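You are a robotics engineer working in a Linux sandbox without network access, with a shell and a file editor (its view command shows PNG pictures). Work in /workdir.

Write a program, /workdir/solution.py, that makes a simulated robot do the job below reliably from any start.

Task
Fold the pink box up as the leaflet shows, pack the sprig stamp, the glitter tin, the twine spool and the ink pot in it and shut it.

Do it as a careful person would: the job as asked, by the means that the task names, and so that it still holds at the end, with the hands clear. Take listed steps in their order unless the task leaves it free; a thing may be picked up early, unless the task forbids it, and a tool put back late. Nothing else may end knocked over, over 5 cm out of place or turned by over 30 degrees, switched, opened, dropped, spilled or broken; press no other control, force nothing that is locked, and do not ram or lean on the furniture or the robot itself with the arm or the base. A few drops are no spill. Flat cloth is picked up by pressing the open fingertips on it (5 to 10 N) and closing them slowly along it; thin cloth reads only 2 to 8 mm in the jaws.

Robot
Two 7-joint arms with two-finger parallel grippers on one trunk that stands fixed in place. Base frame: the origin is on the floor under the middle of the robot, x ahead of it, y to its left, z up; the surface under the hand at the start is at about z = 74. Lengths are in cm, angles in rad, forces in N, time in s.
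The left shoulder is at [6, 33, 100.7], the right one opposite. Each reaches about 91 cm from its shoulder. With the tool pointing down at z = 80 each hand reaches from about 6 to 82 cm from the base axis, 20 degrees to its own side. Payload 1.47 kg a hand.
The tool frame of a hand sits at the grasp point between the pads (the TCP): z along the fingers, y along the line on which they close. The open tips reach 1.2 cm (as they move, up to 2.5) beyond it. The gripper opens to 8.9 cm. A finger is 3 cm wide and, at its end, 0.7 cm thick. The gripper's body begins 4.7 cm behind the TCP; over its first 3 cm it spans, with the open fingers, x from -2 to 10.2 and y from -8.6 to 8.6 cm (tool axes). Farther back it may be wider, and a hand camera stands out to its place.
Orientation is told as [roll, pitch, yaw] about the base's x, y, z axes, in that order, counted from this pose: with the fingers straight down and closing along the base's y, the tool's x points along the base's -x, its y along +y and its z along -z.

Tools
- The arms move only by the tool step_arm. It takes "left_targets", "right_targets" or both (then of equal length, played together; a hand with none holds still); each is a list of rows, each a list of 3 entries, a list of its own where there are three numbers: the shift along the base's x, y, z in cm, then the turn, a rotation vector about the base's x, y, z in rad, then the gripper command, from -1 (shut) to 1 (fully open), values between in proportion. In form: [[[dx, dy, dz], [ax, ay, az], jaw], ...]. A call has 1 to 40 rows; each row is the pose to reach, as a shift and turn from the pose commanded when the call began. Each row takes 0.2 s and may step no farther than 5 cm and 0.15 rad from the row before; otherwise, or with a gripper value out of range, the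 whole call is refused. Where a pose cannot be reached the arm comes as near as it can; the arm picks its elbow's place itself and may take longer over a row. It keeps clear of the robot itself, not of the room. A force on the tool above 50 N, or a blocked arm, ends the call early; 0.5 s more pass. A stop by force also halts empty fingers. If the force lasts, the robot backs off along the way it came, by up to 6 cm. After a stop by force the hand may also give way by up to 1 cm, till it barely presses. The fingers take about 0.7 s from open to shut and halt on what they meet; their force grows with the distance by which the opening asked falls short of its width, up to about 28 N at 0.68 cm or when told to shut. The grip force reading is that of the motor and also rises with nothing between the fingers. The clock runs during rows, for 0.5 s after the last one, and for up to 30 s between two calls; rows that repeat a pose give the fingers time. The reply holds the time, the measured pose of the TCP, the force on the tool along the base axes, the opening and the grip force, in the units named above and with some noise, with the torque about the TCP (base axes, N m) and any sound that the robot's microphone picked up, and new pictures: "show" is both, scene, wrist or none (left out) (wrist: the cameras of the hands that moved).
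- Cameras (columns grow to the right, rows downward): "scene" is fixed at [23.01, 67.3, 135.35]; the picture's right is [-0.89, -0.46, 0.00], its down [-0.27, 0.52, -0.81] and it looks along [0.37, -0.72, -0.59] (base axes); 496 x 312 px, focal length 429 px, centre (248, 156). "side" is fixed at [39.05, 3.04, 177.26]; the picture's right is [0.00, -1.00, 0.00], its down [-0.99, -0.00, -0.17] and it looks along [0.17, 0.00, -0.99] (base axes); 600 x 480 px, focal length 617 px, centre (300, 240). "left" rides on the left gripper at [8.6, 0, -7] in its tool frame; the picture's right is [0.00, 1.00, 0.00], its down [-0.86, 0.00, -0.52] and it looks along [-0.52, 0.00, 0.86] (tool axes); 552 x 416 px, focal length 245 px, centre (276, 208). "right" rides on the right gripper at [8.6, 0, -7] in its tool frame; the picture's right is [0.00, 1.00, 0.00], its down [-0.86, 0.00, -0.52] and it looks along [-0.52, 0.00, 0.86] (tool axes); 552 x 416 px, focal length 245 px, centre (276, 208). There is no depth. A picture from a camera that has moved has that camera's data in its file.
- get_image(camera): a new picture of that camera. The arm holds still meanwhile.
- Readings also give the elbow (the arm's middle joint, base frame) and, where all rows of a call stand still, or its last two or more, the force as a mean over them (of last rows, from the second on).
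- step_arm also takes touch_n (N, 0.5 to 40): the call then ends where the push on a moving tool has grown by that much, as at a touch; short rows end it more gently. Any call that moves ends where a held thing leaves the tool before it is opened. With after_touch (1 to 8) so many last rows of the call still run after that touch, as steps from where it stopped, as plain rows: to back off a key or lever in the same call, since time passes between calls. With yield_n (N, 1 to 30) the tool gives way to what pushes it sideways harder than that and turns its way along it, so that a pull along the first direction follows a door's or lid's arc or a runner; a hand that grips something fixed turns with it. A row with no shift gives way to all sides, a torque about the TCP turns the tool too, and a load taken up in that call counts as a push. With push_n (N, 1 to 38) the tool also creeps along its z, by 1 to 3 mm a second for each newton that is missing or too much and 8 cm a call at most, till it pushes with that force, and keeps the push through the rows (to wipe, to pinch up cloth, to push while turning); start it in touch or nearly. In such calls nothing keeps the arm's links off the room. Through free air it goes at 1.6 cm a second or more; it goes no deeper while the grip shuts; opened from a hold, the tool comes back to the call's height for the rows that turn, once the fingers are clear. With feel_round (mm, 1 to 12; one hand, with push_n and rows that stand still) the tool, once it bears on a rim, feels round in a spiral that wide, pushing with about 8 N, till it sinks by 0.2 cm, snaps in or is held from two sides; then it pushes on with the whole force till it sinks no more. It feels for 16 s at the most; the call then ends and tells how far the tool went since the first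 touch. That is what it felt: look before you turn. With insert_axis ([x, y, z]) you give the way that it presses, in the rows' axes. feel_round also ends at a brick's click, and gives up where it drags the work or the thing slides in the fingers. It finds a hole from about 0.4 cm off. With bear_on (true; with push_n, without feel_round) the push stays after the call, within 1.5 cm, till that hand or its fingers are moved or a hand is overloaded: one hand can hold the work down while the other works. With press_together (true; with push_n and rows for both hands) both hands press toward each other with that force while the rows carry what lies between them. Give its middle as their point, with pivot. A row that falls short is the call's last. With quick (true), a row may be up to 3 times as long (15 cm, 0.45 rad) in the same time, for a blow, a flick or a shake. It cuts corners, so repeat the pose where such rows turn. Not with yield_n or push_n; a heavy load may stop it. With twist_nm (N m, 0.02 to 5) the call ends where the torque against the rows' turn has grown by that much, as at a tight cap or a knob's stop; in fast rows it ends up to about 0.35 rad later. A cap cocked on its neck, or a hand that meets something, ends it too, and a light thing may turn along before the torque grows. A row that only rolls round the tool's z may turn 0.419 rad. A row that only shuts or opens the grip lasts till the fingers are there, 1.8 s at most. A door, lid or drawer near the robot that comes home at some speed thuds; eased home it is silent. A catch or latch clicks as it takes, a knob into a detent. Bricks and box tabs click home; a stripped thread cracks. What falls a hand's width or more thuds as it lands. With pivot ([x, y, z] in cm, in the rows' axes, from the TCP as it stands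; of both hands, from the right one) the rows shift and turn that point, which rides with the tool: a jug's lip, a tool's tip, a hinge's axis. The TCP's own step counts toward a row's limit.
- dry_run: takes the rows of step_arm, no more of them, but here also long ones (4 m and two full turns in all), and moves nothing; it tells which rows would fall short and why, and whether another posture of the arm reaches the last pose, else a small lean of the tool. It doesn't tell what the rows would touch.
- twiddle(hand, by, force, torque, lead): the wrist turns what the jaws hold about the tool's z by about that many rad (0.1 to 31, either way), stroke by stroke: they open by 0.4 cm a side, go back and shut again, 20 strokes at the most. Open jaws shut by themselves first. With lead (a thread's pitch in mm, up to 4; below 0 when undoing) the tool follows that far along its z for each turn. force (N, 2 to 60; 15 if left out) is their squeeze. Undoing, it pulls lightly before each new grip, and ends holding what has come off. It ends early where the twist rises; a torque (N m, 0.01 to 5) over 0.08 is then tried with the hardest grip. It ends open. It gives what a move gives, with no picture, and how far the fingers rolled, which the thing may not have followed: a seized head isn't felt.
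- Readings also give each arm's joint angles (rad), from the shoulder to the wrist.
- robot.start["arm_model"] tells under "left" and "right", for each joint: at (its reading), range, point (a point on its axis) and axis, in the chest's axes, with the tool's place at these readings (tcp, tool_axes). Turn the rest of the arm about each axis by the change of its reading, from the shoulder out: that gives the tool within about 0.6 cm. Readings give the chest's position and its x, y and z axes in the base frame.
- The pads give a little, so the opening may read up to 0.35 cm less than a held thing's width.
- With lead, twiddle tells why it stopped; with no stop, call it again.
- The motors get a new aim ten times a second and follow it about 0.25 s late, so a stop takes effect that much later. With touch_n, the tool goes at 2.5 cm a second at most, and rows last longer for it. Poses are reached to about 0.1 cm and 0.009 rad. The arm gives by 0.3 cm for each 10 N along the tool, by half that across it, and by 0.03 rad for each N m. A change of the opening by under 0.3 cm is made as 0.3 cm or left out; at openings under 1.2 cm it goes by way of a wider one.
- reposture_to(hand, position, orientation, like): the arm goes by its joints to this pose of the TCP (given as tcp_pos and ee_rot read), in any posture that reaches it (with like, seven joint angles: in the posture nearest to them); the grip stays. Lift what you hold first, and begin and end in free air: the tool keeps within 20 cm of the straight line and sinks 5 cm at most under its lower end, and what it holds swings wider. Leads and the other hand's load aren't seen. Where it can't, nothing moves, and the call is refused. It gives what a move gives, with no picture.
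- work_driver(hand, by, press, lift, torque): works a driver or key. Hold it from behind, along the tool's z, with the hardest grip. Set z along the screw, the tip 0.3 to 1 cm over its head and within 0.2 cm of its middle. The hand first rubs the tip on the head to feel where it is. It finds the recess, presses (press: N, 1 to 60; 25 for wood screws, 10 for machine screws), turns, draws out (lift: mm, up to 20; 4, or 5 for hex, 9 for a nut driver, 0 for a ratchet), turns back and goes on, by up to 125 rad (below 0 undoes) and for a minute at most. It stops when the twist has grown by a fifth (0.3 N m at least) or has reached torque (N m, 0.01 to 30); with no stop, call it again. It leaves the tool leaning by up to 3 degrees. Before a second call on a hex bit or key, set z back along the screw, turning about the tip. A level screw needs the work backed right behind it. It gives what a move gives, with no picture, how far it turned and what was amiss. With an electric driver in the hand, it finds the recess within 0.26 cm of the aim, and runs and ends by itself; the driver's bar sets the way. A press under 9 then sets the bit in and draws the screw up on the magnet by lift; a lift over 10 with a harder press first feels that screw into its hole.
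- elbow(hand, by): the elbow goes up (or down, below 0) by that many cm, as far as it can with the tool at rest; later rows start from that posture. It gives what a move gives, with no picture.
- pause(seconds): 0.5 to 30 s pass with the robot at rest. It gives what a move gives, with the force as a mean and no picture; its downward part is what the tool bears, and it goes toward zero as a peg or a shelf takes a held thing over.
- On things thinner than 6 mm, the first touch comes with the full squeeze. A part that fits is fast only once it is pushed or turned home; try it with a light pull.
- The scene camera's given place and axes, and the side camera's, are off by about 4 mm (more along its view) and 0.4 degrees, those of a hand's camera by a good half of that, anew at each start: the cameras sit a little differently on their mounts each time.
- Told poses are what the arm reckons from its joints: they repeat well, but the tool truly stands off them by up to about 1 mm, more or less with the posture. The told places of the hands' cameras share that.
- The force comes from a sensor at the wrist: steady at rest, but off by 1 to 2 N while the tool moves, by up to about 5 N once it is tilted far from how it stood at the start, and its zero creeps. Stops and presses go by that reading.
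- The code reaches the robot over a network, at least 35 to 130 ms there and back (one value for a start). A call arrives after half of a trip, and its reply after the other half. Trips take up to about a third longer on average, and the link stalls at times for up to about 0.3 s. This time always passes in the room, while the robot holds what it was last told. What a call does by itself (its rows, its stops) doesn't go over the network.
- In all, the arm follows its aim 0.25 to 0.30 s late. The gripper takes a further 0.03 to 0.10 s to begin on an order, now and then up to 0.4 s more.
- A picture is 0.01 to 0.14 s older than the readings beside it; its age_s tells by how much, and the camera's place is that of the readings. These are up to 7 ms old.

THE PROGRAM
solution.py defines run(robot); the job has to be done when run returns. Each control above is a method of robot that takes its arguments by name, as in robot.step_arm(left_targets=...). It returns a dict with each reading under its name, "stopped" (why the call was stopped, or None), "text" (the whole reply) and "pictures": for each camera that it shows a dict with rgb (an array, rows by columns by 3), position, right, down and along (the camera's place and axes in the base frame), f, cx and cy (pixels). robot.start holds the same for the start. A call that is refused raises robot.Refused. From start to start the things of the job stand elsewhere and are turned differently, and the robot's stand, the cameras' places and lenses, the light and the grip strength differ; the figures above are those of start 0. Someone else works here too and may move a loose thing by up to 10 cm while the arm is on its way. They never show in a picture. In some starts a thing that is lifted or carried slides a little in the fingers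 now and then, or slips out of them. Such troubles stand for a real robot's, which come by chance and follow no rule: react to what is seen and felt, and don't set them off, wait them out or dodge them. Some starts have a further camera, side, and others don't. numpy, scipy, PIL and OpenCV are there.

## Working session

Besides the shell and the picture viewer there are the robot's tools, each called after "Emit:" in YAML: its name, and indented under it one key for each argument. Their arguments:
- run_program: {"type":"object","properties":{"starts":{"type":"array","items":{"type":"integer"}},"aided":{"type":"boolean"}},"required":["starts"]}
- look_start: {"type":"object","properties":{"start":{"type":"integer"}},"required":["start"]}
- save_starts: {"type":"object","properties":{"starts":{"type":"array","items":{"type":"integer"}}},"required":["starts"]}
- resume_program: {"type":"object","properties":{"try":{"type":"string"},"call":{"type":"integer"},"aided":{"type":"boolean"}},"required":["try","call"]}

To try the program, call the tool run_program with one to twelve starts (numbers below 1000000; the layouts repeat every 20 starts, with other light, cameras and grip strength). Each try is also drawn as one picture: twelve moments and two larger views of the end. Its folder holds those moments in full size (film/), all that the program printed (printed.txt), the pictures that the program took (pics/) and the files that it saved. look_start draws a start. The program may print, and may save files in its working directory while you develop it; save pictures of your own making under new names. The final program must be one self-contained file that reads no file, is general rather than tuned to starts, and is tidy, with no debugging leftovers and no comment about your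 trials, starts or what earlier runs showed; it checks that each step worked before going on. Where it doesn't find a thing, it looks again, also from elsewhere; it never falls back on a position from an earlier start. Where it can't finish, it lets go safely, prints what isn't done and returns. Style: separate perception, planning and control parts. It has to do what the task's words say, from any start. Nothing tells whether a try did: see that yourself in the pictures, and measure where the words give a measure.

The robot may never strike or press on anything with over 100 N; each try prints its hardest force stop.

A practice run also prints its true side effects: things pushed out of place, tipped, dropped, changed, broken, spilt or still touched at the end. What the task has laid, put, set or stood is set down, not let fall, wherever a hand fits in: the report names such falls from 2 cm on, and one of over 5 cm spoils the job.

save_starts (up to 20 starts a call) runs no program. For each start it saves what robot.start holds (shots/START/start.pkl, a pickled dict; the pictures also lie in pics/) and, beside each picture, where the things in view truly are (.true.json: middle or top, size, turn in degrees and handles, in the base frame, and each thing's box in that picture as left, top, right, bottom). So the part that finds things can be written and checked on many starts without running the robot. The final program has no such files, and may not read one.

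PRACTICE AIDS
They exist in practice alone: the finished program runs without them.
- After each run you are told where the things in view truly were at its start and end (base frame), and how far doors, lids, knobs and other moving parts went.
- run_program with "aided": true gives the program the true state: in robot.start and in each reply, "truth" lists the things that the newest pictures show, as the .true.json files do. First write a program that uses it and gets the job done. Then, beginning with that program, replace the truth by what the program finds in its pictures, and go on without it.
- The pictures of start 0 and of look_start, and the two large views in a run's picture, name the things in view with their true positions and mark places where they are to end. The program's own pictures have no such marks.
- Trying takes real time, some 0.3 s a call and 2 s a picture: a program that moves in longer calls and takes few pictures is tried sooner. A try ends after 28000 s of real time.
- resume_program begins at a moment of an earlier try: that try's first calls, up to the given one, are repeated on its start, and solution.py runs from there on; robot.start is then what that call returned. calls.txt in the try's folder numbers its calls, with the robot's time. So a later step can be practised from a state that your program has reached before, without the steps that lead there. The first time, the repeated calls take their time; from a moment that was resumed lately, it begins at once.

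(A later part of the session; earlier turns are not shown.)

```bash
cd /workdir; cat src/h_job.py
```

```text
class Folder:
    """The steps of the leaflet. Each looks at the box first, so that it can be taken up again."""
    SIDE_STATES = [sweep(name + ' side', 96) for name in SIDES]
    CHAIN_STATES = [chain(wall, curl, curl) for wall in range(0, 91, 10) for curl in range(0, 91, 9)]

    def __init__(self, bench, carrier):
        self.bench, self.arms, self.carrier = bench, bench.arms, carrier

    @property
    def box(self):
        return self.bench.box

    def square_up(self, *choices, place=work_place):
        """Surveys the table, clears the work zone, and slides the box to its place unless it lies there."""
        bench = self.bench
        for slack in (1.0, 1.0, 1.5, 2.0):
            bench.survey(*choices)
            goal = place(self.box, bench.room)
            if not bench.packed and place is work_place:
                self.carrier.clear_for(goal)
            if all(abs(goal[name] - self.box[name]) < limit * slack
                   for name, limit in (('x', 0.8), ('y', 2.0), ('yaw', 3.0))):
                return
            if self.box['front wall'] > 80:
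                self.slide_tray(goal)
            else:
                self.slide_blank(goal)
            bench.box = goal
        raise Setback('the box does not follow the fingers')

    def slide_blank(self, goal):
        bench = self.bench
        spots = {bench.front_hand: (-2.0, TO_LID), bench.lid_hand: (19.0, TO_FRONT)}
        for hand, spot in spots.items():
            bench.travel(hand, dragging(self.box, goal, *spot)[0])
        bench.look(bench.front_hand, drift=1.0)
        self.arms.move_both({hand: dragging(self.box, goal, *spot) for hand, spot in spots.items()})
        self.arms.move_both({hand: easing_off(self.arms.pose(hand), 8) for hand in HANDS})

    def grip_front_wall(self):
        bench, hand = self.bench, self.bench.front_hand
        bench.travel(hand, on_front_wall(self.box, 4, 12))
        bench.look(hand)
        self.arms.move(hand, [on_front_wall(self.box, opening, z) for opening, z in (
            (3, 8), (3, 6), (3, 4), (3, 1.8), (1.6, 1.8), (1.6, 1.8))] + [on_front_wall(self.box, 0.25)] * 4)
        if not 0.6 < self.arms.pose(hand).opening < 1.5:
            raise Setback('the fingers did not close on the front wall')

    def free_front_wall(self):
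        self.arms.move(self.bench.front_hand, [on_front_wall(self.box, 3)] * 3 + [on_front_wall(self.box, 3, 9)])

    def slide_tray(self, goal):
        self.grip_front_wall()
        self.arms.move(self.bench.front_hand,
                       dwell([on_front_wall(stage, 0.25) for stage in slide_stages(self.box, goal)]))
        self.bench.box = goal
        self.free_front_wall()

    def prepare(self):
        self.square_up()
        self.bench.calibrate()

    def hold_base(self, hand, v, force):
        how = {'lean': 35, 'toward': TO_FRONT if v > 0 else TO_LID}
        self.bench.travel(hand, tool(self.box, (0, v, 8), **how))
        self.bench.look(hand)
        self.arms.move(hand, pressing(self.box, (0, v), CARD, force, **how))
        self.check_push(hand, force)

    def check_push(self, hand, force):
        if self.arms.strain(hand)[2] < 0.45 * force:
            raise Setback(f'the {hand} hand found nothing to press on')

    def lift_edge(self, hand, leaf, top, squeeze, curl):
        self.arms.glide({hand: leaf.beside(9.0, 4.0)})
        self.arms.move(hand, leaf.landing())
        floor = self.arms.pose(hand).position[2] - leaf.pad(0, 0).position[2]
        self.arms.move(hand, leaf.lifting(np.clip(floor, -0.15, 0.2), top, squeeze, curl))

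    def overfold(self, hand, leaf, angle, seconds):
        """Card springs back to about six tenths of the angle at which it was held."""
        self.arms.move(hand, leaf.beside(9.0) + leaf.folding(angle))
        if seconds:
            self.arms.wait(seconds)
        self.arms.move(hand, leaf.leaving(angle))

    def fold_ears(self):
        bench = self.bench
        self.square_up(*(sweep(f'{side} {end} ear') for side in SIDES for end in ('front', 'back')))
        for end, worker, holder, v in (('front', bench.front_hand, bench.lid_hand, 7),
                                       ('back', bench.lid_hand, bench.front_hand, -7)):
            self.hold_base(holder, v, 20)
            for side in SIDES:
                self.fold_ear(worker, side, end)
            bench.travel(worker, tool(self.box, (0, -3 * v, 14), opening=OPEN))
            bench.let_up(holder)
            bench.travel(holder, tool(self.box, (0, 3 * v, 14), opening=OPEN))

    def fold_ear(self, hand, side, end):
        name, angle = f'{side} {end} ear', 152.0
        for attempt in range(5):
            self.bench.travel(hand, ear_leaf(self.box, side, end).viewpoint())
            self.bench.look(hand, sweep(name))
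            if self.box[name] > 82 - 2 * attempt:
                return
            leaf = ear_leaf(self.box, side, end)
            if self.box[name] < 15:
                self.lift_edge(hand, leaf, 35, 0.4 + 0.15 * attempt, -0.2)
                self.arms.move(hand, leaf.beside(3.0, 0.4))
            elif self.box[name] > 70:
                angle = min(angle + 8, 166)
            self.overfold(hand, leaf, angle, 12)
            self.bench.expect({name: 90.0})
        raise Setback(f'the {name} does not stand')

    def raise_side(self, name):
        bench, hand = self.bench, self.bench.front_hand
        bench.travel(hand, Side(self.box, name).viewpoint())
        bench.look(hand, sweep(name + ' side', 88))
        side = Side(self.box, name)
        self.arms.move(hand, side.raising())
        bench.expect({name + ' side': 90.0})
        return side

    def hold_sides_up(self):
        """The sides spring back, so the lid hand ends up pressing on both back ears."""
        bench, arms, front, back = self.bench, self.arms, self.bench.front_hand, self.bench.lid_hand
        self.hold_base(back, 6, 25)
        if self.box['far side'] < 40:
            side = self.raise_side('far')
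            arms.wait(8)
            arms.move(front, side.leaving())
            bench.expect({'far side': 53.0})
        self.raise_side('near')
        bench.let_up(back, 8)
        bench.travel(back, tool(self.box, (0, 20, 14), opening=OPEN))
        bench.travel(back, tool(self.box, (0, 20, 14), camera=TO_LID, opening=OPEN))
        bench.travel(back, on_back_ears(self.box, 12, 8))
        bench.look(back, sweep('near side', 96), sweep('far side', 88))
        if self.box['near side'] < 78 or self.box['far side'] < 35:
            raise Setback('a side did not come up')
        arms.move(back, taking_near_side(self.box))
        self.check_push(back, 10)
        bench.let_up(front)
        self.raise_side('far')
        arms.move(back, taking_both_sides(self.box))
        bench.let_up(front)

    def close_tray(self):
        self.square_up(*self.SIDE_STATES, self.CHAIN_STATES)
        if not self.rolled_in():
            self.hold_sides_up()
            self.roll_front_wall()
            self.pinch_front_wall()
        self.lock_tabs()

    def rolled_in(self):
        return self.box['front wall'] > 78 and self.box['wall top'] + self.box['inner wall'] > 150

    def tabs_clicked(self):
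        return self.arms.sounds.count('click') >= 2

    def roll_front_wall(self):
        """Works on the front wall until its inner wall curls over into the tray."""
        bench, arms, hand = self.bench, self.arms, self.bench.front_hand
        for attempt in range(8):
            bench.travel(hand, FrontWall(self.box).viewpoint())
            bench.look(hand, *self.SIDE_STATES, self.CHAIN_STATES, drift=0.2)
            if min(self.box[name + ' side'] for name in SIDES) < 78:
                raise Setback('a side has got away')
            wall = FrontWall(self.box)
            if wall.curl > 75:
                return
            if wall.edge_height < 2.8:
                self.lift_edge(hand, wall.leaf, 40, 0.45 + 0.15 * (attempt % 3), 0.5)
                arms.wait(1)
                arms.move(hand, wall.coaxing_up())
                arms.wait(4)
                arms.move(hand, wall.coaxing_off())
                bench.expect(chain(25, 10, 2))
            else:
                arms.move(hand, wall.rolling())
                arms.wait(10)
                arms.move(hand, wall.rolling_off())
                bench.expect(chain(51, 50, 45))
        raise Setback('the inner wall does not curl over')

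    def pinch_front_wall(self):
        """The pinch traps the ears, which frees the lid hand to press the tabs into their slots."""
        bench, arms, front, back = self.bench, self.arms, self.bench.front_hand, self.bench.lid_hand
        wall = FrontWall(self.box)
        arms.move(front, wall.pinching())
        if not 0.7 < arms.pose(front).opening < 1.4:
            raise Setback('the fingers did not close on the front wall')
        bench.expect({**chain(90, 90, 90), 'near side': 90.0, 'far side': 90.0})
        bench.let_up(back, 8)
        aside = shifted(wall.locking(0)[0], self.box.axes @ (0, 22, 2))
        bench.travel(back, shifted(arms.aim[back], self.box.axes @ (0, 10, 2)))
        bench.travel(back, aside)
        for force in (30, 38):
            if not self.tabs_clicked():
                arms.move(back, wall.locking(force))
                bench.let_up(back, 5)
        arms.glide({back: [aside]})
        arms.move(front, wall.pinching_off())

    def lock_tabs(self):
        """Checks that the inner wall stays in, and presses over each tab unless both have clicked."""
        bench, hand = self.bench, self.bench.front_hand
        for u in (-4.6, 4.6, 0.0, None):
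            bench.travel(hand, FrontWall(self.box).viewpoint())
            bench.look(hand, *self.SIDE_STATES, self.CHAIN_STATES, drift=0.2)
            if not self.rolled_in():
                raise Setback('the inner wall has sprung out')
            if self.tabs_clicked() or u is None:
                bench.expect({**chain(90, 90, 90), 'near side': 90.0, 'far side': 90.0})
                return
            self.arms.move(hand, dwell(pressing(self.box, (u, -7.5), WALL_TOP, 38, gaps=(7, 3, 1.5, 0.7, 0.3)), 4))
            bench.let_up(hand)

    def float_lid(self):
        """Rocking the tray toward the lid sets the back crease a little, so that the lid floats."""
        bench, hand = self.bench, self.bench.front_hand
        for top in (38, 42, 46, None):
            if self.box['back wall'] > 6:
                return
            if top is None:
                raise Setback('the lid does not float')
            self.grip_front_wall()
            rocks = list(np.linspace(0, top, 11))
            self.arms.move(hand, dwell([on_front_wall(self.box, 0.25, rock=rock) for rock in rocks]))
            self.arms.wait(4)
            self.arms.move(hand, dwell([on_front_wall(self.box, 0.25, rock=rock) for rock in reversed(rocks)]))
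            self.free_front_wall()
            bench.expect({'back wall': 9.0})
            bench.survey(sweep('back wall', 24))

    def fold_lid_leaves(self):
        targets = {'far wing': (161.0, 12, 88), 'near wing': (161.0, 12, 88), 'flap': (94.0, 0, 36)}
        self.square_up(sweep('back wall', 24), *map(sweep, targets))
        self.float_lid()
        for name, target in targets.items():
            self.fold_lid_leaf(name, *target)

    def fold_lid_leaf(self, name, angle, seconds, enough):
        """One hand gets under the leaf; the other presses the lid flat, which pries the leaf up."""
        bench, arms, front, back = self.bench, self.arms, self.bench.front_hand, self.bench.lid_hand
        bench.travel(front, tool(self.box, (0, 18, 6), 35))
        floating, flat = self.box['back wall'], self.box[name] < 18
        if flat:
            bench.travel(back, prying(self.box, name)[0][0])
            bench.look(back, sweep('back wall', 24))
            arms.move(back, dwell(prying(self.box, name)[0], 1))
        arms.move(front, pressing(self.box, (0, 18), CARD, 25, gaps=(3.5, 2.5, 1.8, 1.2, 0.7, 0.3), lean=35))
        bench.expect({'back wall': 0.0, 'base': floating})
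        try:
            self.check_push(front, 25)
            if flat:
                _, up, out = prying(self.box, name)
                arms.move(back, dwell(up, 12))
                arms.move(back, out)
                bench.expect({name: 31.0})
            for attempt in range(4):
                bench.travel(back, lid_leaf(self.box, name).viewpoint())
                bench.look(back, sweep(name), sweep('base', 24))
                if self.box[name] > enough - attempt:
                    break
                if self.box[name] < 15 or attempt == 3:
                    raise Setback(f'the {name} does not come up')
                self.overfold(back, lid_leaf(self.box, name), angle + 3 * attempt, seconds)
                bench.expect({name: 0.58 * angle if seconds else 45.0})
        finally:
            bench.expect({'back wall': floating, 'base': 0.0})
        bench.let_up(front, 5)

    def raise_back_wall(self):
        bench, arms, hand = self.bench, self.arms, self.bench.lid_hand
        self.square_up(sweep('back wall', 88), place=packing_place)
        for _ in range(3):
            if self.box['back wall'] > 40:
                return
            self.grip_front_wall()
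            bench.travel(hand, wedge(self.box, (0, 34, 9)))
            arms.move(hand, [wedge(self.box, (0, v, 0.9)) for v in (34, 26.4)]
                      + dwell([under_lid(self.box, angle) for angle in range(6, 97, 5)]))
            arms.wait(12)
            arms.move(hand, [under_lid(self.box, angle) for angle in range(85, 40, -8)] + [under_lid(self.box, 44, 22)])
            self.free_front_wall()
            bench.expect({'back wall': 50.0})
            bench.survey(sweep('back wall', 88))
        raise Setback('the back wall does not stay up')


class Closer:
    """Shuts the lid: one hand guides the back wall and the lid, the other tucks the flap in."""

    def __init__(self, bench, folder):
        self.bench, self.arms, self.folder = bench, bench.arms, folder
        self.tuck = 98.0
        self.states = [{'back wall': float(back), 'lid': float(lid)}
                       for back in range(32, 97, 8) for lid in range(0, 97, 8)]

    def is_shut(self):
        box = self.bench.box
        return box['back wall'] > 80 and abs(box['back wall'] + box['lid'] - 180) < 5

    def shut(self):
        bench = self.bench
        self.folder.square_up(self.states, sweep('flap'), place=packing_place)
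        if not self.is_shut():
            self.bring_lid_over()
            self.tuck_flap()
            self.press_home()
            self.arms.wait(5)
            bench.survey(self.states, sweep('flap'))
        if not self.is_shut():
            self.tuck += 3
            raise Setback('the lid has not stayed shut')

    def bring_lid_over(self):
        bench, arms, front, back = self.bench, self.arms, self.bench.front_hand, self.bench.lid_hand
        bench.travel(front, tool(bench.box, (0, -8, 11), 42))
        bench.look(front, self.states)
        plan = Closing(bench.box)
        arms.move(front, pressing(bench.box, (0, -7.2), WALL_TOP + HALF, 26, lean=42))
        self.folder.check_push(front, 26)
        bench.travel(back, plan.behind_lid(32, 0, 22))
        if bench.box['lid'] < 20:
            path = [plan.behind_lid(angle, 0) for angle in (32, *range(35, 91, 5))]
            path += dwell([plan.behind_lid(90, angle) for angle in range(5, 31, 5)]) + [plan.cap(48, 1.4)]
        else:
            path = [plan.behind_lid(32, 0)] + [shifted(plan.cap(50, gap), -min(gap / 4, 1) * UP)
                                               for gap in np.arange(12, 1, -1.0)]
        arms.move(back, dwell(path + [plan.cap(43, 0.8)]))
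        held = arms.pose(front)._replace(opening=0.0)
        arms.move(front, [held] + [plan.guard(v, z) for v, z in (
            (-7.2, 5.4), (-7.2, 5.7), (-8.6, 5.6), (-9.3, 4.2), (-9.3, 2.7))])
        arms.move(back, dwell([plan.cap(slope) for slope in (35, 30, 25, 21, 19)]))
        arms.move(front, dwell([plan.guard(v, 2.7) for v in (-9.0, -8.7, -8.5)]))
        arms.move(front, [plan.guard(-11, 2.7), plan.on_flap(19, 35, 8), plan.on_flap(19, 0, 6)])
        bench.expect({'back wall': 90.0, 'lid': 71.0})

    def tuck_flap(self):
        bench, front, back = self.bench, self.bench.front_hand, self.bench.lid_hand
        bench.look(front, sweep('lid', 88, 48), sweep('flap'), drift=0.1)
        if abs(bench.box['back wall'] + bench.box['lid'] - 161) > 9:
            raise Setback('the lid has not come down')
        plan = Closing(bench.box)
        stages = [(19, flap, 25) for flap in (15, 30, 38, 45, 52, 60, 68, 76, 84, 90, 94, self.tuck, self.tuck)]
        stages += [(17, self.tuck, 28), (15, self.tuck, 31), (13, self.tuck - 1, 34), (11, self.tuck - 2, 34)]
        forces = [np.interp(flap, (45, 100), (0, 8)) + (slope < 19) for slope, flap, _ in stages]
        self.arms.move_both({
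            front: dwell([plan.on_flap(slope, flap, lean=lean, force=force)
                          for (slope, flap, lean), force in zip(stages, forces)]),
            back: dwell([plan.cap(slope, force=0.8 * force) for (slope, _, _), force in zip(stages, forces)])})
        pose = self.arms.aim[front]
        self.arms.move_both({front: [shifted(pose, bench.box.axes @ shift) for shift in (
            (0, -1.5, 0.2), (0, -4, 0.5), (0, -8, 4))], back: [plan.cap(11)] * 3})
        bench.expect({'back wall': 87.0, 'lid': 83.0, 'flap': 90.0})

    def press_home(self):
        bench, arms, back = self.bench, self.arms, self.bench.lid_hand
        bench.look(bench.front_hand, sweep('lid', 88, 48), sweep('flap'), drift=0.1)
        plan = Closing(bench.box)
        arms.move(back, dwell([plan.cap(slope) for slope in (9, 7, 5, 3, 1.5, 0, -1.5)]))
        arms.wait(8)
        pose = arms.aim[back]
        arms.move(back, [shifted(pose, bench.box.axes @ shift) for shift in ((0, 0.5, 0.3), (0, 0.5, 0.3), (0, 1, 10))])
        bench.expect({'back wall': 88.0, 'lid': 92.0})


# ======================================================================================
# The job
# ======================================================================================

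class Job:
    def __init__(self, robot):
        self.setbacks = (Setback, robot.Refused)
        self.bench = Bench(robot)
        self.carrier = Carrier(self.bench)
        self.folder = Folder(self.bench, self.carrier)
        self.closer = Closer(self.bench, self.folder)

    def steps(self):
        """Each step with the number of attempts that it gets."""
        return [('lay the blank square', self.folder.prepare, 8),
                ('fold the ears up', self.folder.fold_ears, 4),
                ('raise the sides and roll the front wall in', self.folder.close_tray, 4),
                ('fold the wings and the flap up', self.folder.fold_lid_leaves, 5),
                ('raise the back wall', self.folder.raise_back_wall, 4),
                ('pack the items', self.carrier.pack, 10),
                ('shut the lid', self.closer.shut, 4)]

    def withdraw(self):
        """Lets go of everything and draws each low hand back along its fingers."""
        arms = self.bench.arms
        for _ in range(2):
            try:
                self.carrier.let_go()
                paths = {}
                for hand in HANDS:
                    pose = arms.pose(hand)
                    if 0.3 < pose.opening < 3:
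                        pose = pose._replace(opening=3.0)
                    back = -pose.rotation[:, 2] * 9 * (pose.position[2] < TABLE_Z + 25)
                    paths[hand] = [pose] * 3 + [shifted(pose, back * share) for share in (0.1, 0.4, 0.7, 1)]
                arms.move_both(paths)
                self.bench.rest(*HANDS)
                return
            except self.setbacks as trouble:
                print(f'While drawing back: {trouble}')

    def attempt(self, title, step, attempts):
        for _ in range(attempts):
            try:
                step()
                return True
            except self.setbacks as trouble:
                print(f'Could not {title} yet: {trouble}')
                self.withdraw()
        return False

    def run(self):
        steps = self.steps()
        for index, step in enumerate(steps):
            if not self.attempt(*step):
                print('Not done: ' + '; '.join(title for title, _, _ in steps[index:]))
                return
        print('The box is folded, packed and shut.')


def run(robot):
    Job(robot).run()
```

```bash
cd /workdir; cat dev/harness.py dev/build.sh dev/lg.sh dev/ed.py dev/ik.py
```

```text
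# ---------------- development harness (not part of the final program) ----------------
import pickle, os, json, traceback, time
np.set_printoptions(precision=2, suppress=True, linewidth=200)
_log = open('log.txt', 'a'); _print = print
def print(*a, **k):
    _print(*a, **k, file=_log, flush=True)
    if DEV.get('loud') or not str(a[0]).startswith(('  ', '==')): _print(*a, **k)
class Spy:
    def __init__(s, r, n0=0):
        s.r = r; s.start = dict(r.start); s.Refused = r.Refused; s.n = n0; s.truth = {}; s.fresh = {}; s.k = 0; s.t = 0; s.tries = 0
        if 'arm_model' not in s.start: s.start['arm_model'] = pickle.load(open('/workdir/shots/1/start.pkl', 'rb'))['arm_model']; s.start['pictures'] = dict.fromkeys(('left', 'right', 'scene'))
        for t in r.start.get('truth') or []: s.truth[t['name']] = t
    def __getattr__(s, name):
        if name.startswith('__') or name == 'r': raise AttributeError(name)
        f = getattr(s.r, name)
        def call(**k):
            try: rep = f(**k)
            except s.Refused as e: s.n += 1; print(f'   [{s.n}] {name} REFUSED', str(e)[:200]); raise
            s.n += 1; s.t = rep.get('time_s', s.t)
            if name == 'get_image':
                for t in rep.get('truth') or []: s.truth[t['name']] = t; s.fresh[t['name']] = t
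                s.pic = rep['pictures'][k['camera']]
            ex = ' | '.join(l for l in rep['text'].split('\n') if not l.startswith(('time_s', 'left_', 'right_', 'chest', 'truth', 'left joints', 'right joints')) and 'as much as was asked' not in l)
            if name == 'dry_run':
                if DEV.get('dry'): print('   dry:', ex[:260])
            elif name == 'reposture_to': print(f'   [{s.n}] reposture', k['hand'], np.array(rep[k['hand'] + '_joint angles']), ex[:100])
            elif name != 'get_image' and ex.strip(): print(f'   [{s.n}] {ex[:260]}')
            return rep
        return call
def short(n): return n.replace('near ', 'N').replace('far ', 'F').replace('front ear', 'fe').replace('back ear', 'be').replace(' ', '_')
def true_angles(spy, box):
    out = {}
    for n, t in spy.fresh.items():
        if 'now' in t and n.startswith('pink box'):
            k = n[9:].replace('lid wing', 'wing').replace('lid flap', 'flap')
            if k.split()[0] in ('left', 'right'): k = ('far ' if box.to_box(t['pivot'])[0] > 0 else 'near ') + k.split(' ', 1)[1]
            out[k] = t['now']
    return out
def compare(spy, box, names=()):
    t = spy.truth.get('pink box'); s = ''
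    if t and 'pink box' in spy.fresh: s = f"err uv {box.to_box(t['centre'])[:2] * -1} yaw {wrap(box['yaw'] - 90 - t['yaw']):.1f}"
    A = true_angles(spy, box)
    s += ' ' + ' '.join(f"{short(n)}={box[n]:.0f}/" + (f'{A[n]:.0f}' if n in A else '?') for n in PANELS if n in names or (n in A and abs(A[n] - box[n]) > 6))
    return s
def install(spy):
    def keep(box, k0):
        for k in range(k0 + 1, spy.k + 1): pickle.dump((box.values, box.handed), open(f'f{k:03d}.pkl', 'wb'))
    oview, olook, osurvey, ocal, opick = Eyes.view, Bench.look, Bench.survey, Bench.calibrate, Carrier.pick
    def view(self, name):
        v = oview(self, name); spy.k += 1
        if DEV.get('keep', True):
            with open(f'v{spy.k:03d}.pkl', 'wb') as f: pickle.dump(dict(name=name, pic={**spy.pic, 'rgb': np.asarray(spy.pic['rgb'], np.uint8)}, rd={k: x for k, x in self.arms.readings.items() if k not in ('pictures', 'text', 'truth')}, truth=dict(spy.fresh), n=spy.n, **state(spy.job)), f)
        return v
    def look(self, hands, *a, **k):
        creases = [n for o in a for n in o[0]]
        spy.fresh = {}; k0 = spy.k
        try: fit = olook(self, hands, *a, **k)
        except Setback as e: print(f'  look v{spy.k} FAILED', e, compare(spy, self.box, creases or ())); raise
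        print(f'  look v{spy.k} c{spy.n} {"F" if hands == self.front_hand else "L"} ag {fit.agreement:.2f} sd {max(fit.spread["x"], fit.spread["y"]):.2f}', compare(spy, self.box, creases or ()), *(f'±{fit.spread[n]:.0f}' for n in creases or ()))
        keep(self.box, k0); return fit
    def survey(self, *a, **k):
        creases = [n for o in a for n in o[0]]
        spy.fresh = {}; k0 = spy.k; r = osurvey(self, *a, **k); keep(self.box, k0)
        def e(i):
            t = spy.truth.get(i.name); return f'{i.name.split()[1][:3]}{i.position[:2].round()}' + (f'e{np.linalg.norm(i.position[:2] - t["centre"][:2]):.1f}' if t else '') + f'/{i.score:.2f}'
        print(f'  survey v{spy.k} box {self.box.origin[:2].round(1)} {self.box["yaw"]:.1f}', compare(spy, self.box, creases or ()), *(map(e, self.items) if spy.step in (0, 5) else ())); return r
    def calibrate(self):
        spy.fresh = {}; k0 = spy.k; ocal(self); keep(self.box, k0); print(f'  calib v{spy.k}', compare(spy, self.box), *(self.eyes.cameras[h].mount for h in HANDS), 'edge %.1f ends %.0f %.0f' % self.room[:3], self.room.leaflet.origin[:2])
    def pick(self, hand, item, *a, **k):
        i, g = opick(self, hand, item, *a, **k); t = spy.truth.get(i.name)
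        print(f'  pick v{spy.k} {hand} {i.name} {i.position[:2]} yaw {g.yaw:.0f} tilt {g.tilt:.0f} w {self.arms.pose(hand).opening:.2f}', t and i.position[:2] - t['centre'][:2]); return i, g
    Eyes.view, Bench.look, Bench.survey, Bench.calibrate, Carrier.pick = view, look, survey, calibrate, pick
def state(job):
    b = job.bench
    return dict(room=b.room and (b.room[:3], b.room.leaflet.origin, b.room.leaflet.axes), box=(b.box.values, b.box.handed), items=[tuple(i) for i in b.items],
                cams={n: (c.mount, c.white) for n, c in b.eyes.cameras.items()}, packed=b.packed, sounds=b.arms.sounds, aim={h: tuple(p) for h, p in b.arms.aim.items()})
def restore(job, S):
    b = job.bench
    if S['room']:
        lf = Leaflet(0, 0, 0); lf.origin, lf.axes = S['room'][1:]; b.room = Room(*S['room'][0], lf)
    b.box = Box(*S['box']); b.items = [Item(*i) for i in S['items']]
    for n, (m, w) in S['cams'].items(): c = b.eyes.cameras.setdefault(n, Camera()); c.mount, c.white = m, w
    b.packed = S['packed']; b.arms.sounds = S['sounds']; b.arms.aim = {h: Pose(*p) for h, p in S['aim'].items()}
def run(robot):
    S = DEV.get('state') and pickle.load(open(DEV['state'], 'rb'))
    spy = Spy(robot, S['n'] if S else 0); job = spy.job = Job(spy); install(spy); steps = Job.steps
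    if S: restore(job, S)
    if S and 'index' not in S:
        job.bench.box = Box(*pickle.load(open(DEV['state'][:-8] + 'f' + DEV['state'][-7:], 'rb'))); spy.step = -1
    if DEV.get('snippet'):
        try: exec(open(DEV['snippet']).read(), dict(globals(), job=job, spy=spy, bench=job.bench, arms=job.bench.arms, folder=job.folder, F=job.bench.front_hand, L=job.bench.lid_hand))
        except Exception: print(traceback.format_exc()[-900:])
        if 'then' not in DEV: return
    first = DEV.get('then', S['index'] if S and 'index' in S else 0)
    def wrapped(self):
        def wrap_step(i, title, f):
            def g():
                if not os.path.exists(f's{i}.pkl'):
                    job.bench.arms.wait(0.5); pickle.dump(dict(index=i, n=spy.n, **state(job)), open(f's{i}.pkl', 'wb'))
                spy.tries += 1
                if i > DEV.get('last', 99) or spy.tries > i - first + 1 + DEV.get('retries', 99): raise SystemExit
                spy.step = i; print(f'== {i} {title} (call {spy.n}, t {spy.t:.0f})'); return f()
            return g
        return [(t, wrap_step(i, t, f), *rest) for i, (t, f, *rest) in enumerate(steps(self))][first:]
    Job.steps = wrapped
    try: job.run()
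    except SystemExit: pass
    except Exception: print(traceback.format_exc()[-900:])
    print(f'end call {spy.n} t {spy.t:.0f} views {spy.k}')
#!/bin/bash
# build.sh final | build.sh "dict(state=..., last=..)"
cd /workdir
cat src/*.py > solution.py
if [ "$1" != final ]; then echo -e "\nDEV = ${1:-dict()}" >> solution.py; cat dev/harness.py >> solution.py; fi
python3 -m py_compile solution.py && wc -l solution.py
#!/bin/bash
# lg.sh [run] : logs of a run (default last)
cd /workdir; r=${1:-$(ls runs | tail -1 | cut -c1-3)}; for d in runs/${r}_*; do echo "#### $d"; cut -c1-${2:-210} $d/log.txt; done
def sub(f,a,b,n=1):
    p='/workdir/src/'+[x for x in __import__('os').listdir('/workdir/src') if x.startswith(f)][0]; s=open(p).read()
    assert s.count(a)>=1 and (n==0 or s.count(a)==n),(f,a[:60],s.count(a)); open(p,'w').write(s.replace(a,b))
exec(open('/workdir/dev/load.py').read())
from scipy.optimize import least_squares
ST=pickle.load(open('/workdir/shots/1/start.pkl','rb')); M=ST['arm_model']; CH=np.array(ST['chest position'])
def fk(h,q):
    m=M[h]; R=np.eye(3); t=np.zeros(3); pts=[]
    for p,a,z,x in zip(m['point'],m['axis'],m['at'],q):
        p=R@p+t; a=unit(R@a); T=spin(a*(x-z)); R,t=T@R,T@(t-p)+p; pts.append(p+CH)
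    return R@m['tcp']+t+CH, R@np.array(m['tool_axes']).T, pts
def ik(h,pose,j3=0.0):
    best=None
    for j5 in (0,1.2,-1.2):
      for j7 in (-2.5,0,2.5):
        def r(x):
            p,R,_=fk(h,np.insert(x,2,j3)); return np.concatenate([(p-pose.position)/20,turn_between(R,pose.rotation)])
        s=least_squares(r,[0.3,0.2,1.9,j5,1.0,j7],max_nfev=40)
        if s.cost<1e-6:
            q=np.insert(s.x,2,j3); q=(q+np.pi)%(2*np.pi)-np.pi
            if q[3]>0 and (best is None or abs(q[4])<abs(best[4])): best=q
            if best is not None and abs(best[4])<1.6: return best
    return best
if __name__=='__main__':
  print(fk('left',ST['left_joint angles'])[:2])
  for x in (36,47,58):
    b=Box(dict(x=x,y=6.9,yaw=270)); F,L='left','right'; C=Closing(b); print('x',x)
    for n,h,p in [('rest',F,rest_pose(F)),('Nfe',F,ear_leaf(b,'near','front').against(30)),('Ffe',F,ear_leaf(b,'far','front').against(30)),
      ('Nfe152',F,ear_leaf(b,'near','front').against(152)),('Ffe152',F,ear_leaf(b,'far','front').against(152)),
      ('holdF',F,tool(b,(0,-7,0),35)),('holdL',L,tool(b,(0,7,0),35,TO_FRONT)),('dragL',L,tool(b,(0,19,0),12,TO_FRONT)),('side',F,Side(b,'near').at(0)),('ears',L,on_back_ears(b,12,3)),
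      ('roll',F,tool(b,(0,-20.5,9),15)),('rock',F,on_front_wall(b,1,rock=42)),('lidpress',F,tool(b,(0,18,0),35)),('pryN',L,prying(b,'near wing')[0][0]),('pryF',L,prying(b,'far wing')[0][0]),('pryflap',L,prying(b,'flap')[0][0]),
      ('wingN',L,lid_leaf(b,'near wing').against(160)),('wingF',L,lid_leaf(b,'far wing').against(160)),('flap',L,lid_leaf(b,'flap').against(10)),('under',L,under_lid(b,90)),('guard',F,C.guard(-9,3)),('behind',L,C.behind_lid(32,0,22)),('cap43',L,C.cap(43)),('cap0',L,C.cap(0)),('onflap',F,C.on_flap(19,35,8))]:
        print(f'{n:9}',h[0],ik(h,p))
```

View /workdir/runs/057_start1/film.png

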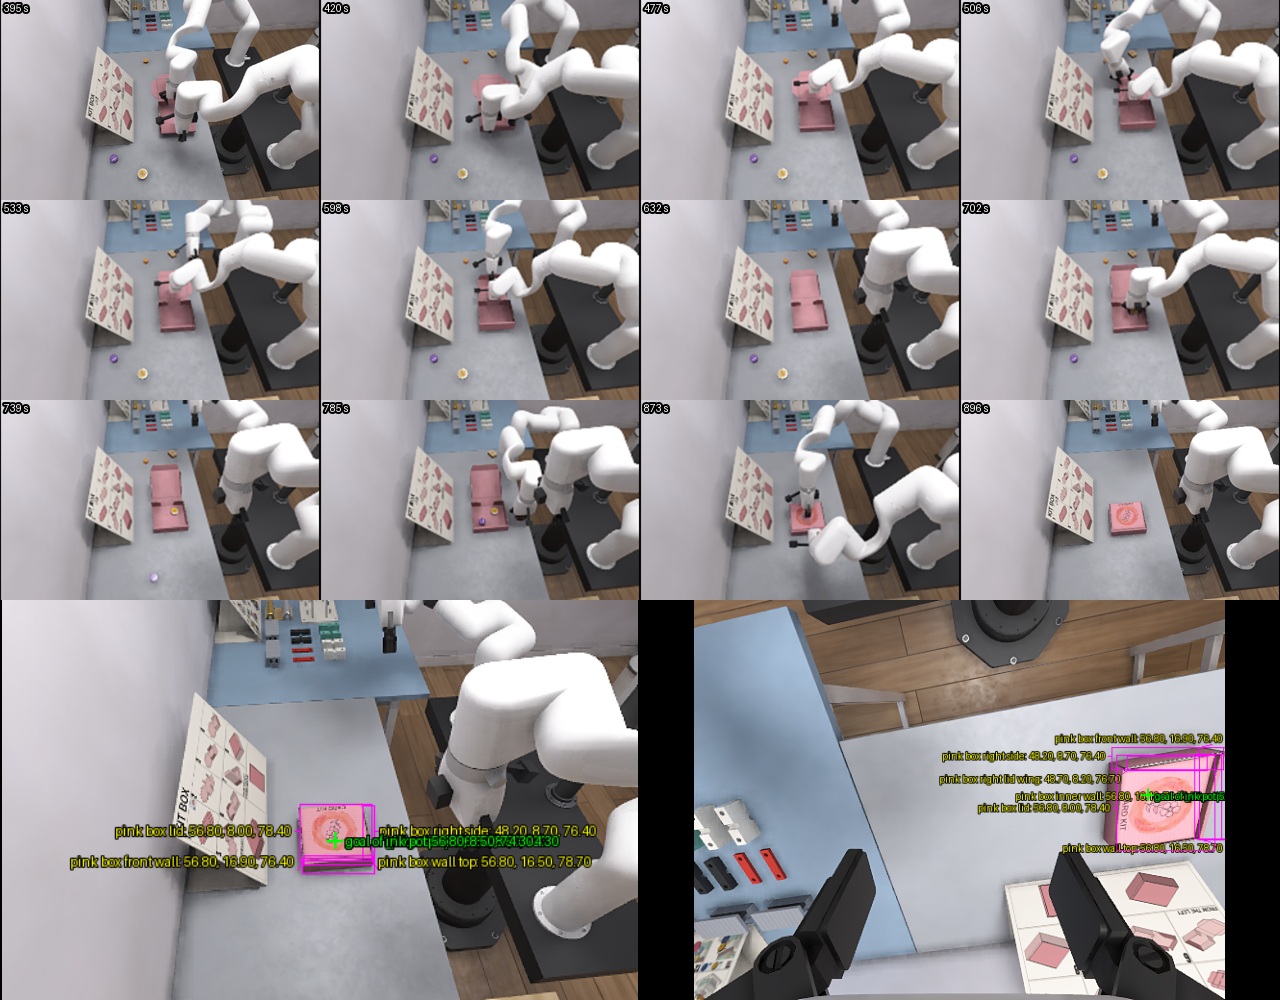

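```bash
cd /workdir; dev/lg.sh 057 230; ls runs/057_start1 | tr '\n' ' '
```

```text
#### runs/057_start1
   [164] stopped in row 34 (left hand): the held thing left the tool; the commanded pose is now the measured one
   [171] heard: click, click
  look v1 c176 F ag 0.99 sd 0.03 err uv [-0.24  0.  ] yaw -0.5 front_wall=90/90 wall_top=90/79 inner_wall=90/100 Fside=87/? Nside=92/89 ±1 ±1 ±2 ±10 ±10
== 3 fold the wings and the flap up (call 177, t 435)
  survey v3 box [52.2  7. ] 267.4 err uv [ 0.13 -0.02] yaw -0.6 wall_top=90/79 inner_wall=90/100 back_wall=-0/? flap=1/0 Fwing=-0/0 Nwing=-6/0
  look v4 c182 F ag 0.98 sd 0.03 err uv [-0.35 -0.26] yaw -0.3 wall_top=90/79 inner_wall=90/100
  survey v6 box [52.2  7.3] 267.3 err uv [0.1  0.01] yaw -0.7 wall_top=90/76 inner_wall=90/103 back_wall=8/?
  look v7 c193 L ag 1.00 sd 0.05 err uv [ 0.23 -0.01] yaw -0.7 wall_top=90/76 inner_wall=90/103 back_wall=9/9 ±1
  look v8 c199 L ag 0.99 sd 0.08 err uv [-0.01  0.01] yaw -0.8 base=3/? wall_top=90/76 inner_wall=90/103 back_wall=0/8 Fwing=32/31 ±3 ±10
  look v9 c204 L ag 0.99 sd 0.09 err uv [-0.07  0.01] yaw -0.7 base=4/? wall_top=90/76 inner_wall=90/103 back_wall=0/8 Fwing=93/93 ±1 ±10
  look v10 c208 L ag 0.99 sd 0.06 err uv [-0.16  0.32] yaw -0.4 wall_top=90/76 inner_wall=90/103 back_wall=10/9 ±1
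  look v11 c214 L ag 0.99 sd 0.08 err uv [-0.16  0.07] yaw -0.6 base=8/? wall_top=90/76 inner_wall=90/103 back_wall=0/8 Nwing=27/26 ±4 ±8
  look v12 c219 L ag 1.00 sd 0.08 err uv [-0.14  0.08] yaw -0.7 base=10/? wall_top=90/76 inner_wall=90/103 back_wall=0/8 Nwing=94/92 ±1 ±8
  look v13 c223 L ag 0.98 sd 0.05 err uv [-0.11  0.28] yaw -0.5 wall_top=90/76 inner_wall=90/103 back_wall=8/9 ±0
  look v14 c229 L ag 0.98 sd 0.09 err uv [-0.15  0.19] yaw -0.6 base=8/? inner_wall=90/103 back_wall=0/9 flap=28/29 ±7 ±10
  look v15 c233 L ag 0.98 sd 0.09 err uv [-0.11  0.23] yaw -0.8 base=8/? inner_wall=90/103 back_wall=0/9 flap=44/42 ±3 ±10
== 4 raise the back wall (call 235, t 605)
  survey v17 box [52.5  7.6] 267.3 err uv [ 0.13 -0.01] yaw -0.7 wall_top=90/76 inner_wall=90/103 back_wall=7/?
  look v18 c240 F ag 0.99 sd 0.03 err uv [-0.33 -0.19] yaw -0.5 wall_top=90/76 inner_wall=90/103
  survey v20 box [55.8  6.9] 269.4 err uv [0.14 0.06] yaw -0.6 wall_top=90/75 inner_wall=90/104 back_wall=8/?
  look v21 c248 F ag 0.99 sd 0.03 err uv [-0.31 -0.18] yaw -0.0 wall_top=90/75 inner_wall=90/104
  survey v23 box [55.8  7.3] 269.0 err uv [ 0.1  -0.03] yaw -1.0 wall_top=90/73 inner_wall=90/106 back_wall=41/?
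== 5 pack the items (call 258, t 681)
  survey v25 box [55.8  7.3] 269.0 err uv [ 0.1  -0.04] yaw -1.0 wall_top=90/73 inner_wall=90/106 back_wall=41/? sta[ 47. -42.]e0.1/0.90 spo[ 66. -37.]e0.2/0.87 tin[71. 35.]e0.3/0.84 pot[83. 27.]e0.2/0.79
  pick v26 left glitter tin [70.97 35.48] yaw 32 tilt 0 w 4.24 [0.17 0.38]
  look v27 c268 L ag 0.94 sd 0.06 err uv [0.22 0.05] yaw -1.0 wall_top=90/73 inner_wall=90/106 back_wall=41/? ±0
  look v28 c270 L ag 0.95 sd 0.06 err uv [ 0.21 -0.01] yaw -1.1 wall_top=90/73 inner_wall=90/106
  survey v30 box [55.8  7.3] 268.9 err uv [ 0.1  -0.03] yaw -1.1 wall_top=90/73 inner_wall=90/106 back_wall=41/? sta[ 47. -42.]e0.1/0.91 spo[ 66. -37.]e0.2/0.88 tin[52.  4.]e0.2/0.86 pot[83. 27.]e0.3/0.81
  pick v31 left ink pot [83.6  26.93] yaw 145 tilt 30 w 3.55 [-0.   -0.07]
   [299] left hand out of reach, approached as far as the arm can: row 1
   [300] reposture left [ 0.2  -0.32 -0.04  1.96  0.03  1.64 -2.81] 
  survey v33 box [55.8  7.5] 269.3 err uv [ 0.14 -0.18] yaw -0.7 wall_top=90/73 inner_wall=90/106 back_wall=41/? sta[ 47. -42.]e0.1/0.91 spo[ 66. -37.]e0.2/0.87 tin[53.  4.]e0.4/0.86 pot[66. 37.]e0.2/0.78
  pick v34 left ink pot [65.88 37.4 ] yaw 34 tilt 0 w 3.51 [-0.12  0.2 ]
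  look v35 c310 L ag 0.94 sd 0.07 err uv [0.22 0.03] yaw -1.0 wall_top=90/73 inner_wall=90/106 back_wall=41/? ±0
  look v36 c312 L ag 0.94 sd 0.06 err uv [0.22 0.05] yaw -1.0 wall_top=90/73 inner_wall=90/106
  survey v38 box [55.8  7.3] 269.0 err uv [ 0.11 -0.03] yaw -1.0 wall_top=90/73 inner_wall=90/106 back_wall=41/? sta[ 47. -42.]e0.1/0.90 pot[60. 10.]e0.5/0.90 spo[ 66. -37.]e0.3/0.87 tin[53.  4.]e0.6/0.87
  pick v39 right twine spool [ 65.52 -37.26] yaw 326 tilt 0 w 3.36 [ 0.02 -0.06]
  look v40 c327 F ag 0.99 sd 0.05 err uv [-0.09 -0.1 ] yaw -0.9 wall_top=90/73 back_wall=43/42 ±1
  look v41 c329 F ag 0.97 sd 0.22 err uv [-0.04 -0.12] yaw -0.9 wall_top=90/73 inner_wall=90/106
   [330] right hand out of reach, approached as far as the arm can: row 4 (row 4: joint 1 at its end (1 is at the shoulder); short by 0.4 cm and 0.0 rad)
Could not pack the items yet: the right hand fell short by 3.4 cm and 0.00 rad
   [333] right hand out of reach, approached as far as the arm can: row 5 (row 5: joint 1 at its end (1 is at the shoulder); short by 0.7 cm and 0.0 rad)
While drawing back: the right hand fell short by 6.1 cm and 0.01 rad
== 5 pack the items (call 336, t 799)
  survey v43 box [55.8  7.3] 268.9 err uv [ 0.09 -0.04] yaw -1.1 wall_top=90/73 inner_wall=90/106 back_wall=41/? sta[ 47. -42.]e0.1/0.92 pot[60. 10.]e0.5/0.90 tin[52.  4.]e0.2/0.86 spo[50. 10.]e0.5/0.69
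  pick v44 right sprig stamp [ 46.98 -42.68] yaw 296 tilt 0 w 4.01 [ 0.08 -0.18]
  look v45 c346 F ag 0.99 sd 0.05 err uv [-0.09 -0.09] yaw -1.0 wall_top=90/73 back_wall=42/? ±1
  look v46 c349 F ag 0.97 sd 0.14 err uv [-0.02 -0.1 ] yaw -1.1 wall_top=90/73 inner_wall=90/106
  survey v48 box [55.8  7.4] 268.9 err uv [ 0.08 -0.06] yaw -1.1 wall_top=90/73 inner_wall=90/106 back_wall=41/? tin[52.  4.]e0.2/0.85 sta[60.  5.]e0.8/0.84 pot[60. 10.]e0.5/0.80 spo[50. 10.]e0.5/0.68
== 6 shut the lid (call 357, t 835)
  survey v50 box [55.8  7.4] 269.1 err uv [ 0.09 -0.06] yaw -0.9 wall_top=90/73 inner_wall=90/106 back_wall=39/? lid=3/0 flap=44/42
  look v51 c361 F ag 0.97 sd 0.04 err uv [-0.34  0.07] yaw -0.0 wall_top=90/73 inner_wall=90/106 back_wall=41/42 lid=1/? ±3 ±3
  look v52 c369 F ag 0.98 sd 0.05 err uv [ 0.15 -0.  ] yaw 0.7 wall_top=90/77 lid=70/69 flap=38/32 ±0 ±10
  look v53 c372 F ag 0.98 sd 0.04 err uv [0.13 0.11] yaw -0.4 wall_top=90/77 lid=82/83 flap=86/91 ±0 ±7
  survey v55 box [56.9  8.7] 269.7 err uv [0.14 0.02] yaw -0.3 wall_top=90/77 inner_wall=90/102 back_wall=86/? lid=93/94 flap=86/85
The box is folded, packed and shut.
end call 379 t 895 views 55
calls.txt f001.pkl f002.pkl f003.pkl f004.pkl f005.pkl f006.pkl f007.pkl f008.pkl f009.pkl f010.pkl f011.pkl f012.pkl f013.pkl f014.pkl f015.pkl f016.pkl f017.pkl f018.pkl f019.pkl f020.pkl f021.pkl f022.pkl f023.pkl f024.pkl f025.pkl f027.pkl f028.pkl f029.pkl f030.pkl f032.pkl f033.pkl f035.pkl f036.pkl f037.pkl f038.pkl f040.pkl f041.pkl f042.pkl f043.pkl f045.pkl f046.pkl f047.pkl f048.pkl f049.pkl f050.pkl f051.pkl f052.pkl f053.pkl f054.pkl f055.pkl film film.png log.txt pics printed.txt s3.pkl s4.pkl s5.pkl s6.pkl solution.py v001.pkl v002.pkl v003.pkl v004.pkl v005.pkl v006.pkl v007.pkl v008.pkl v009.pkl v010.pkl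 v011.pkl v012.pkl v013.pkl v014.pkl v015.pkl v016.pkl v017.pkl v018.pkl v019.pkl v020.pkl v021.pkl v022.pkl v023.pkl v024.pkl v025.pkl v026.pkl v027.pkl v028.pkl v029.pkl v030.pkl v031.pkl v032.pkl v033.pkl v034.pkl v035.pkl v036.pkl v037.pkl v038.pkl v039.pkl v040.pkl v041.pkl v042.pkl v043.pkl v044.pkl v045.pkl v046.pkl v047.pkl v048.pkl v049.pkl v050.pkl v051.pkl v052.pkl v053.pkl v054.pkl v055.pkl 
```

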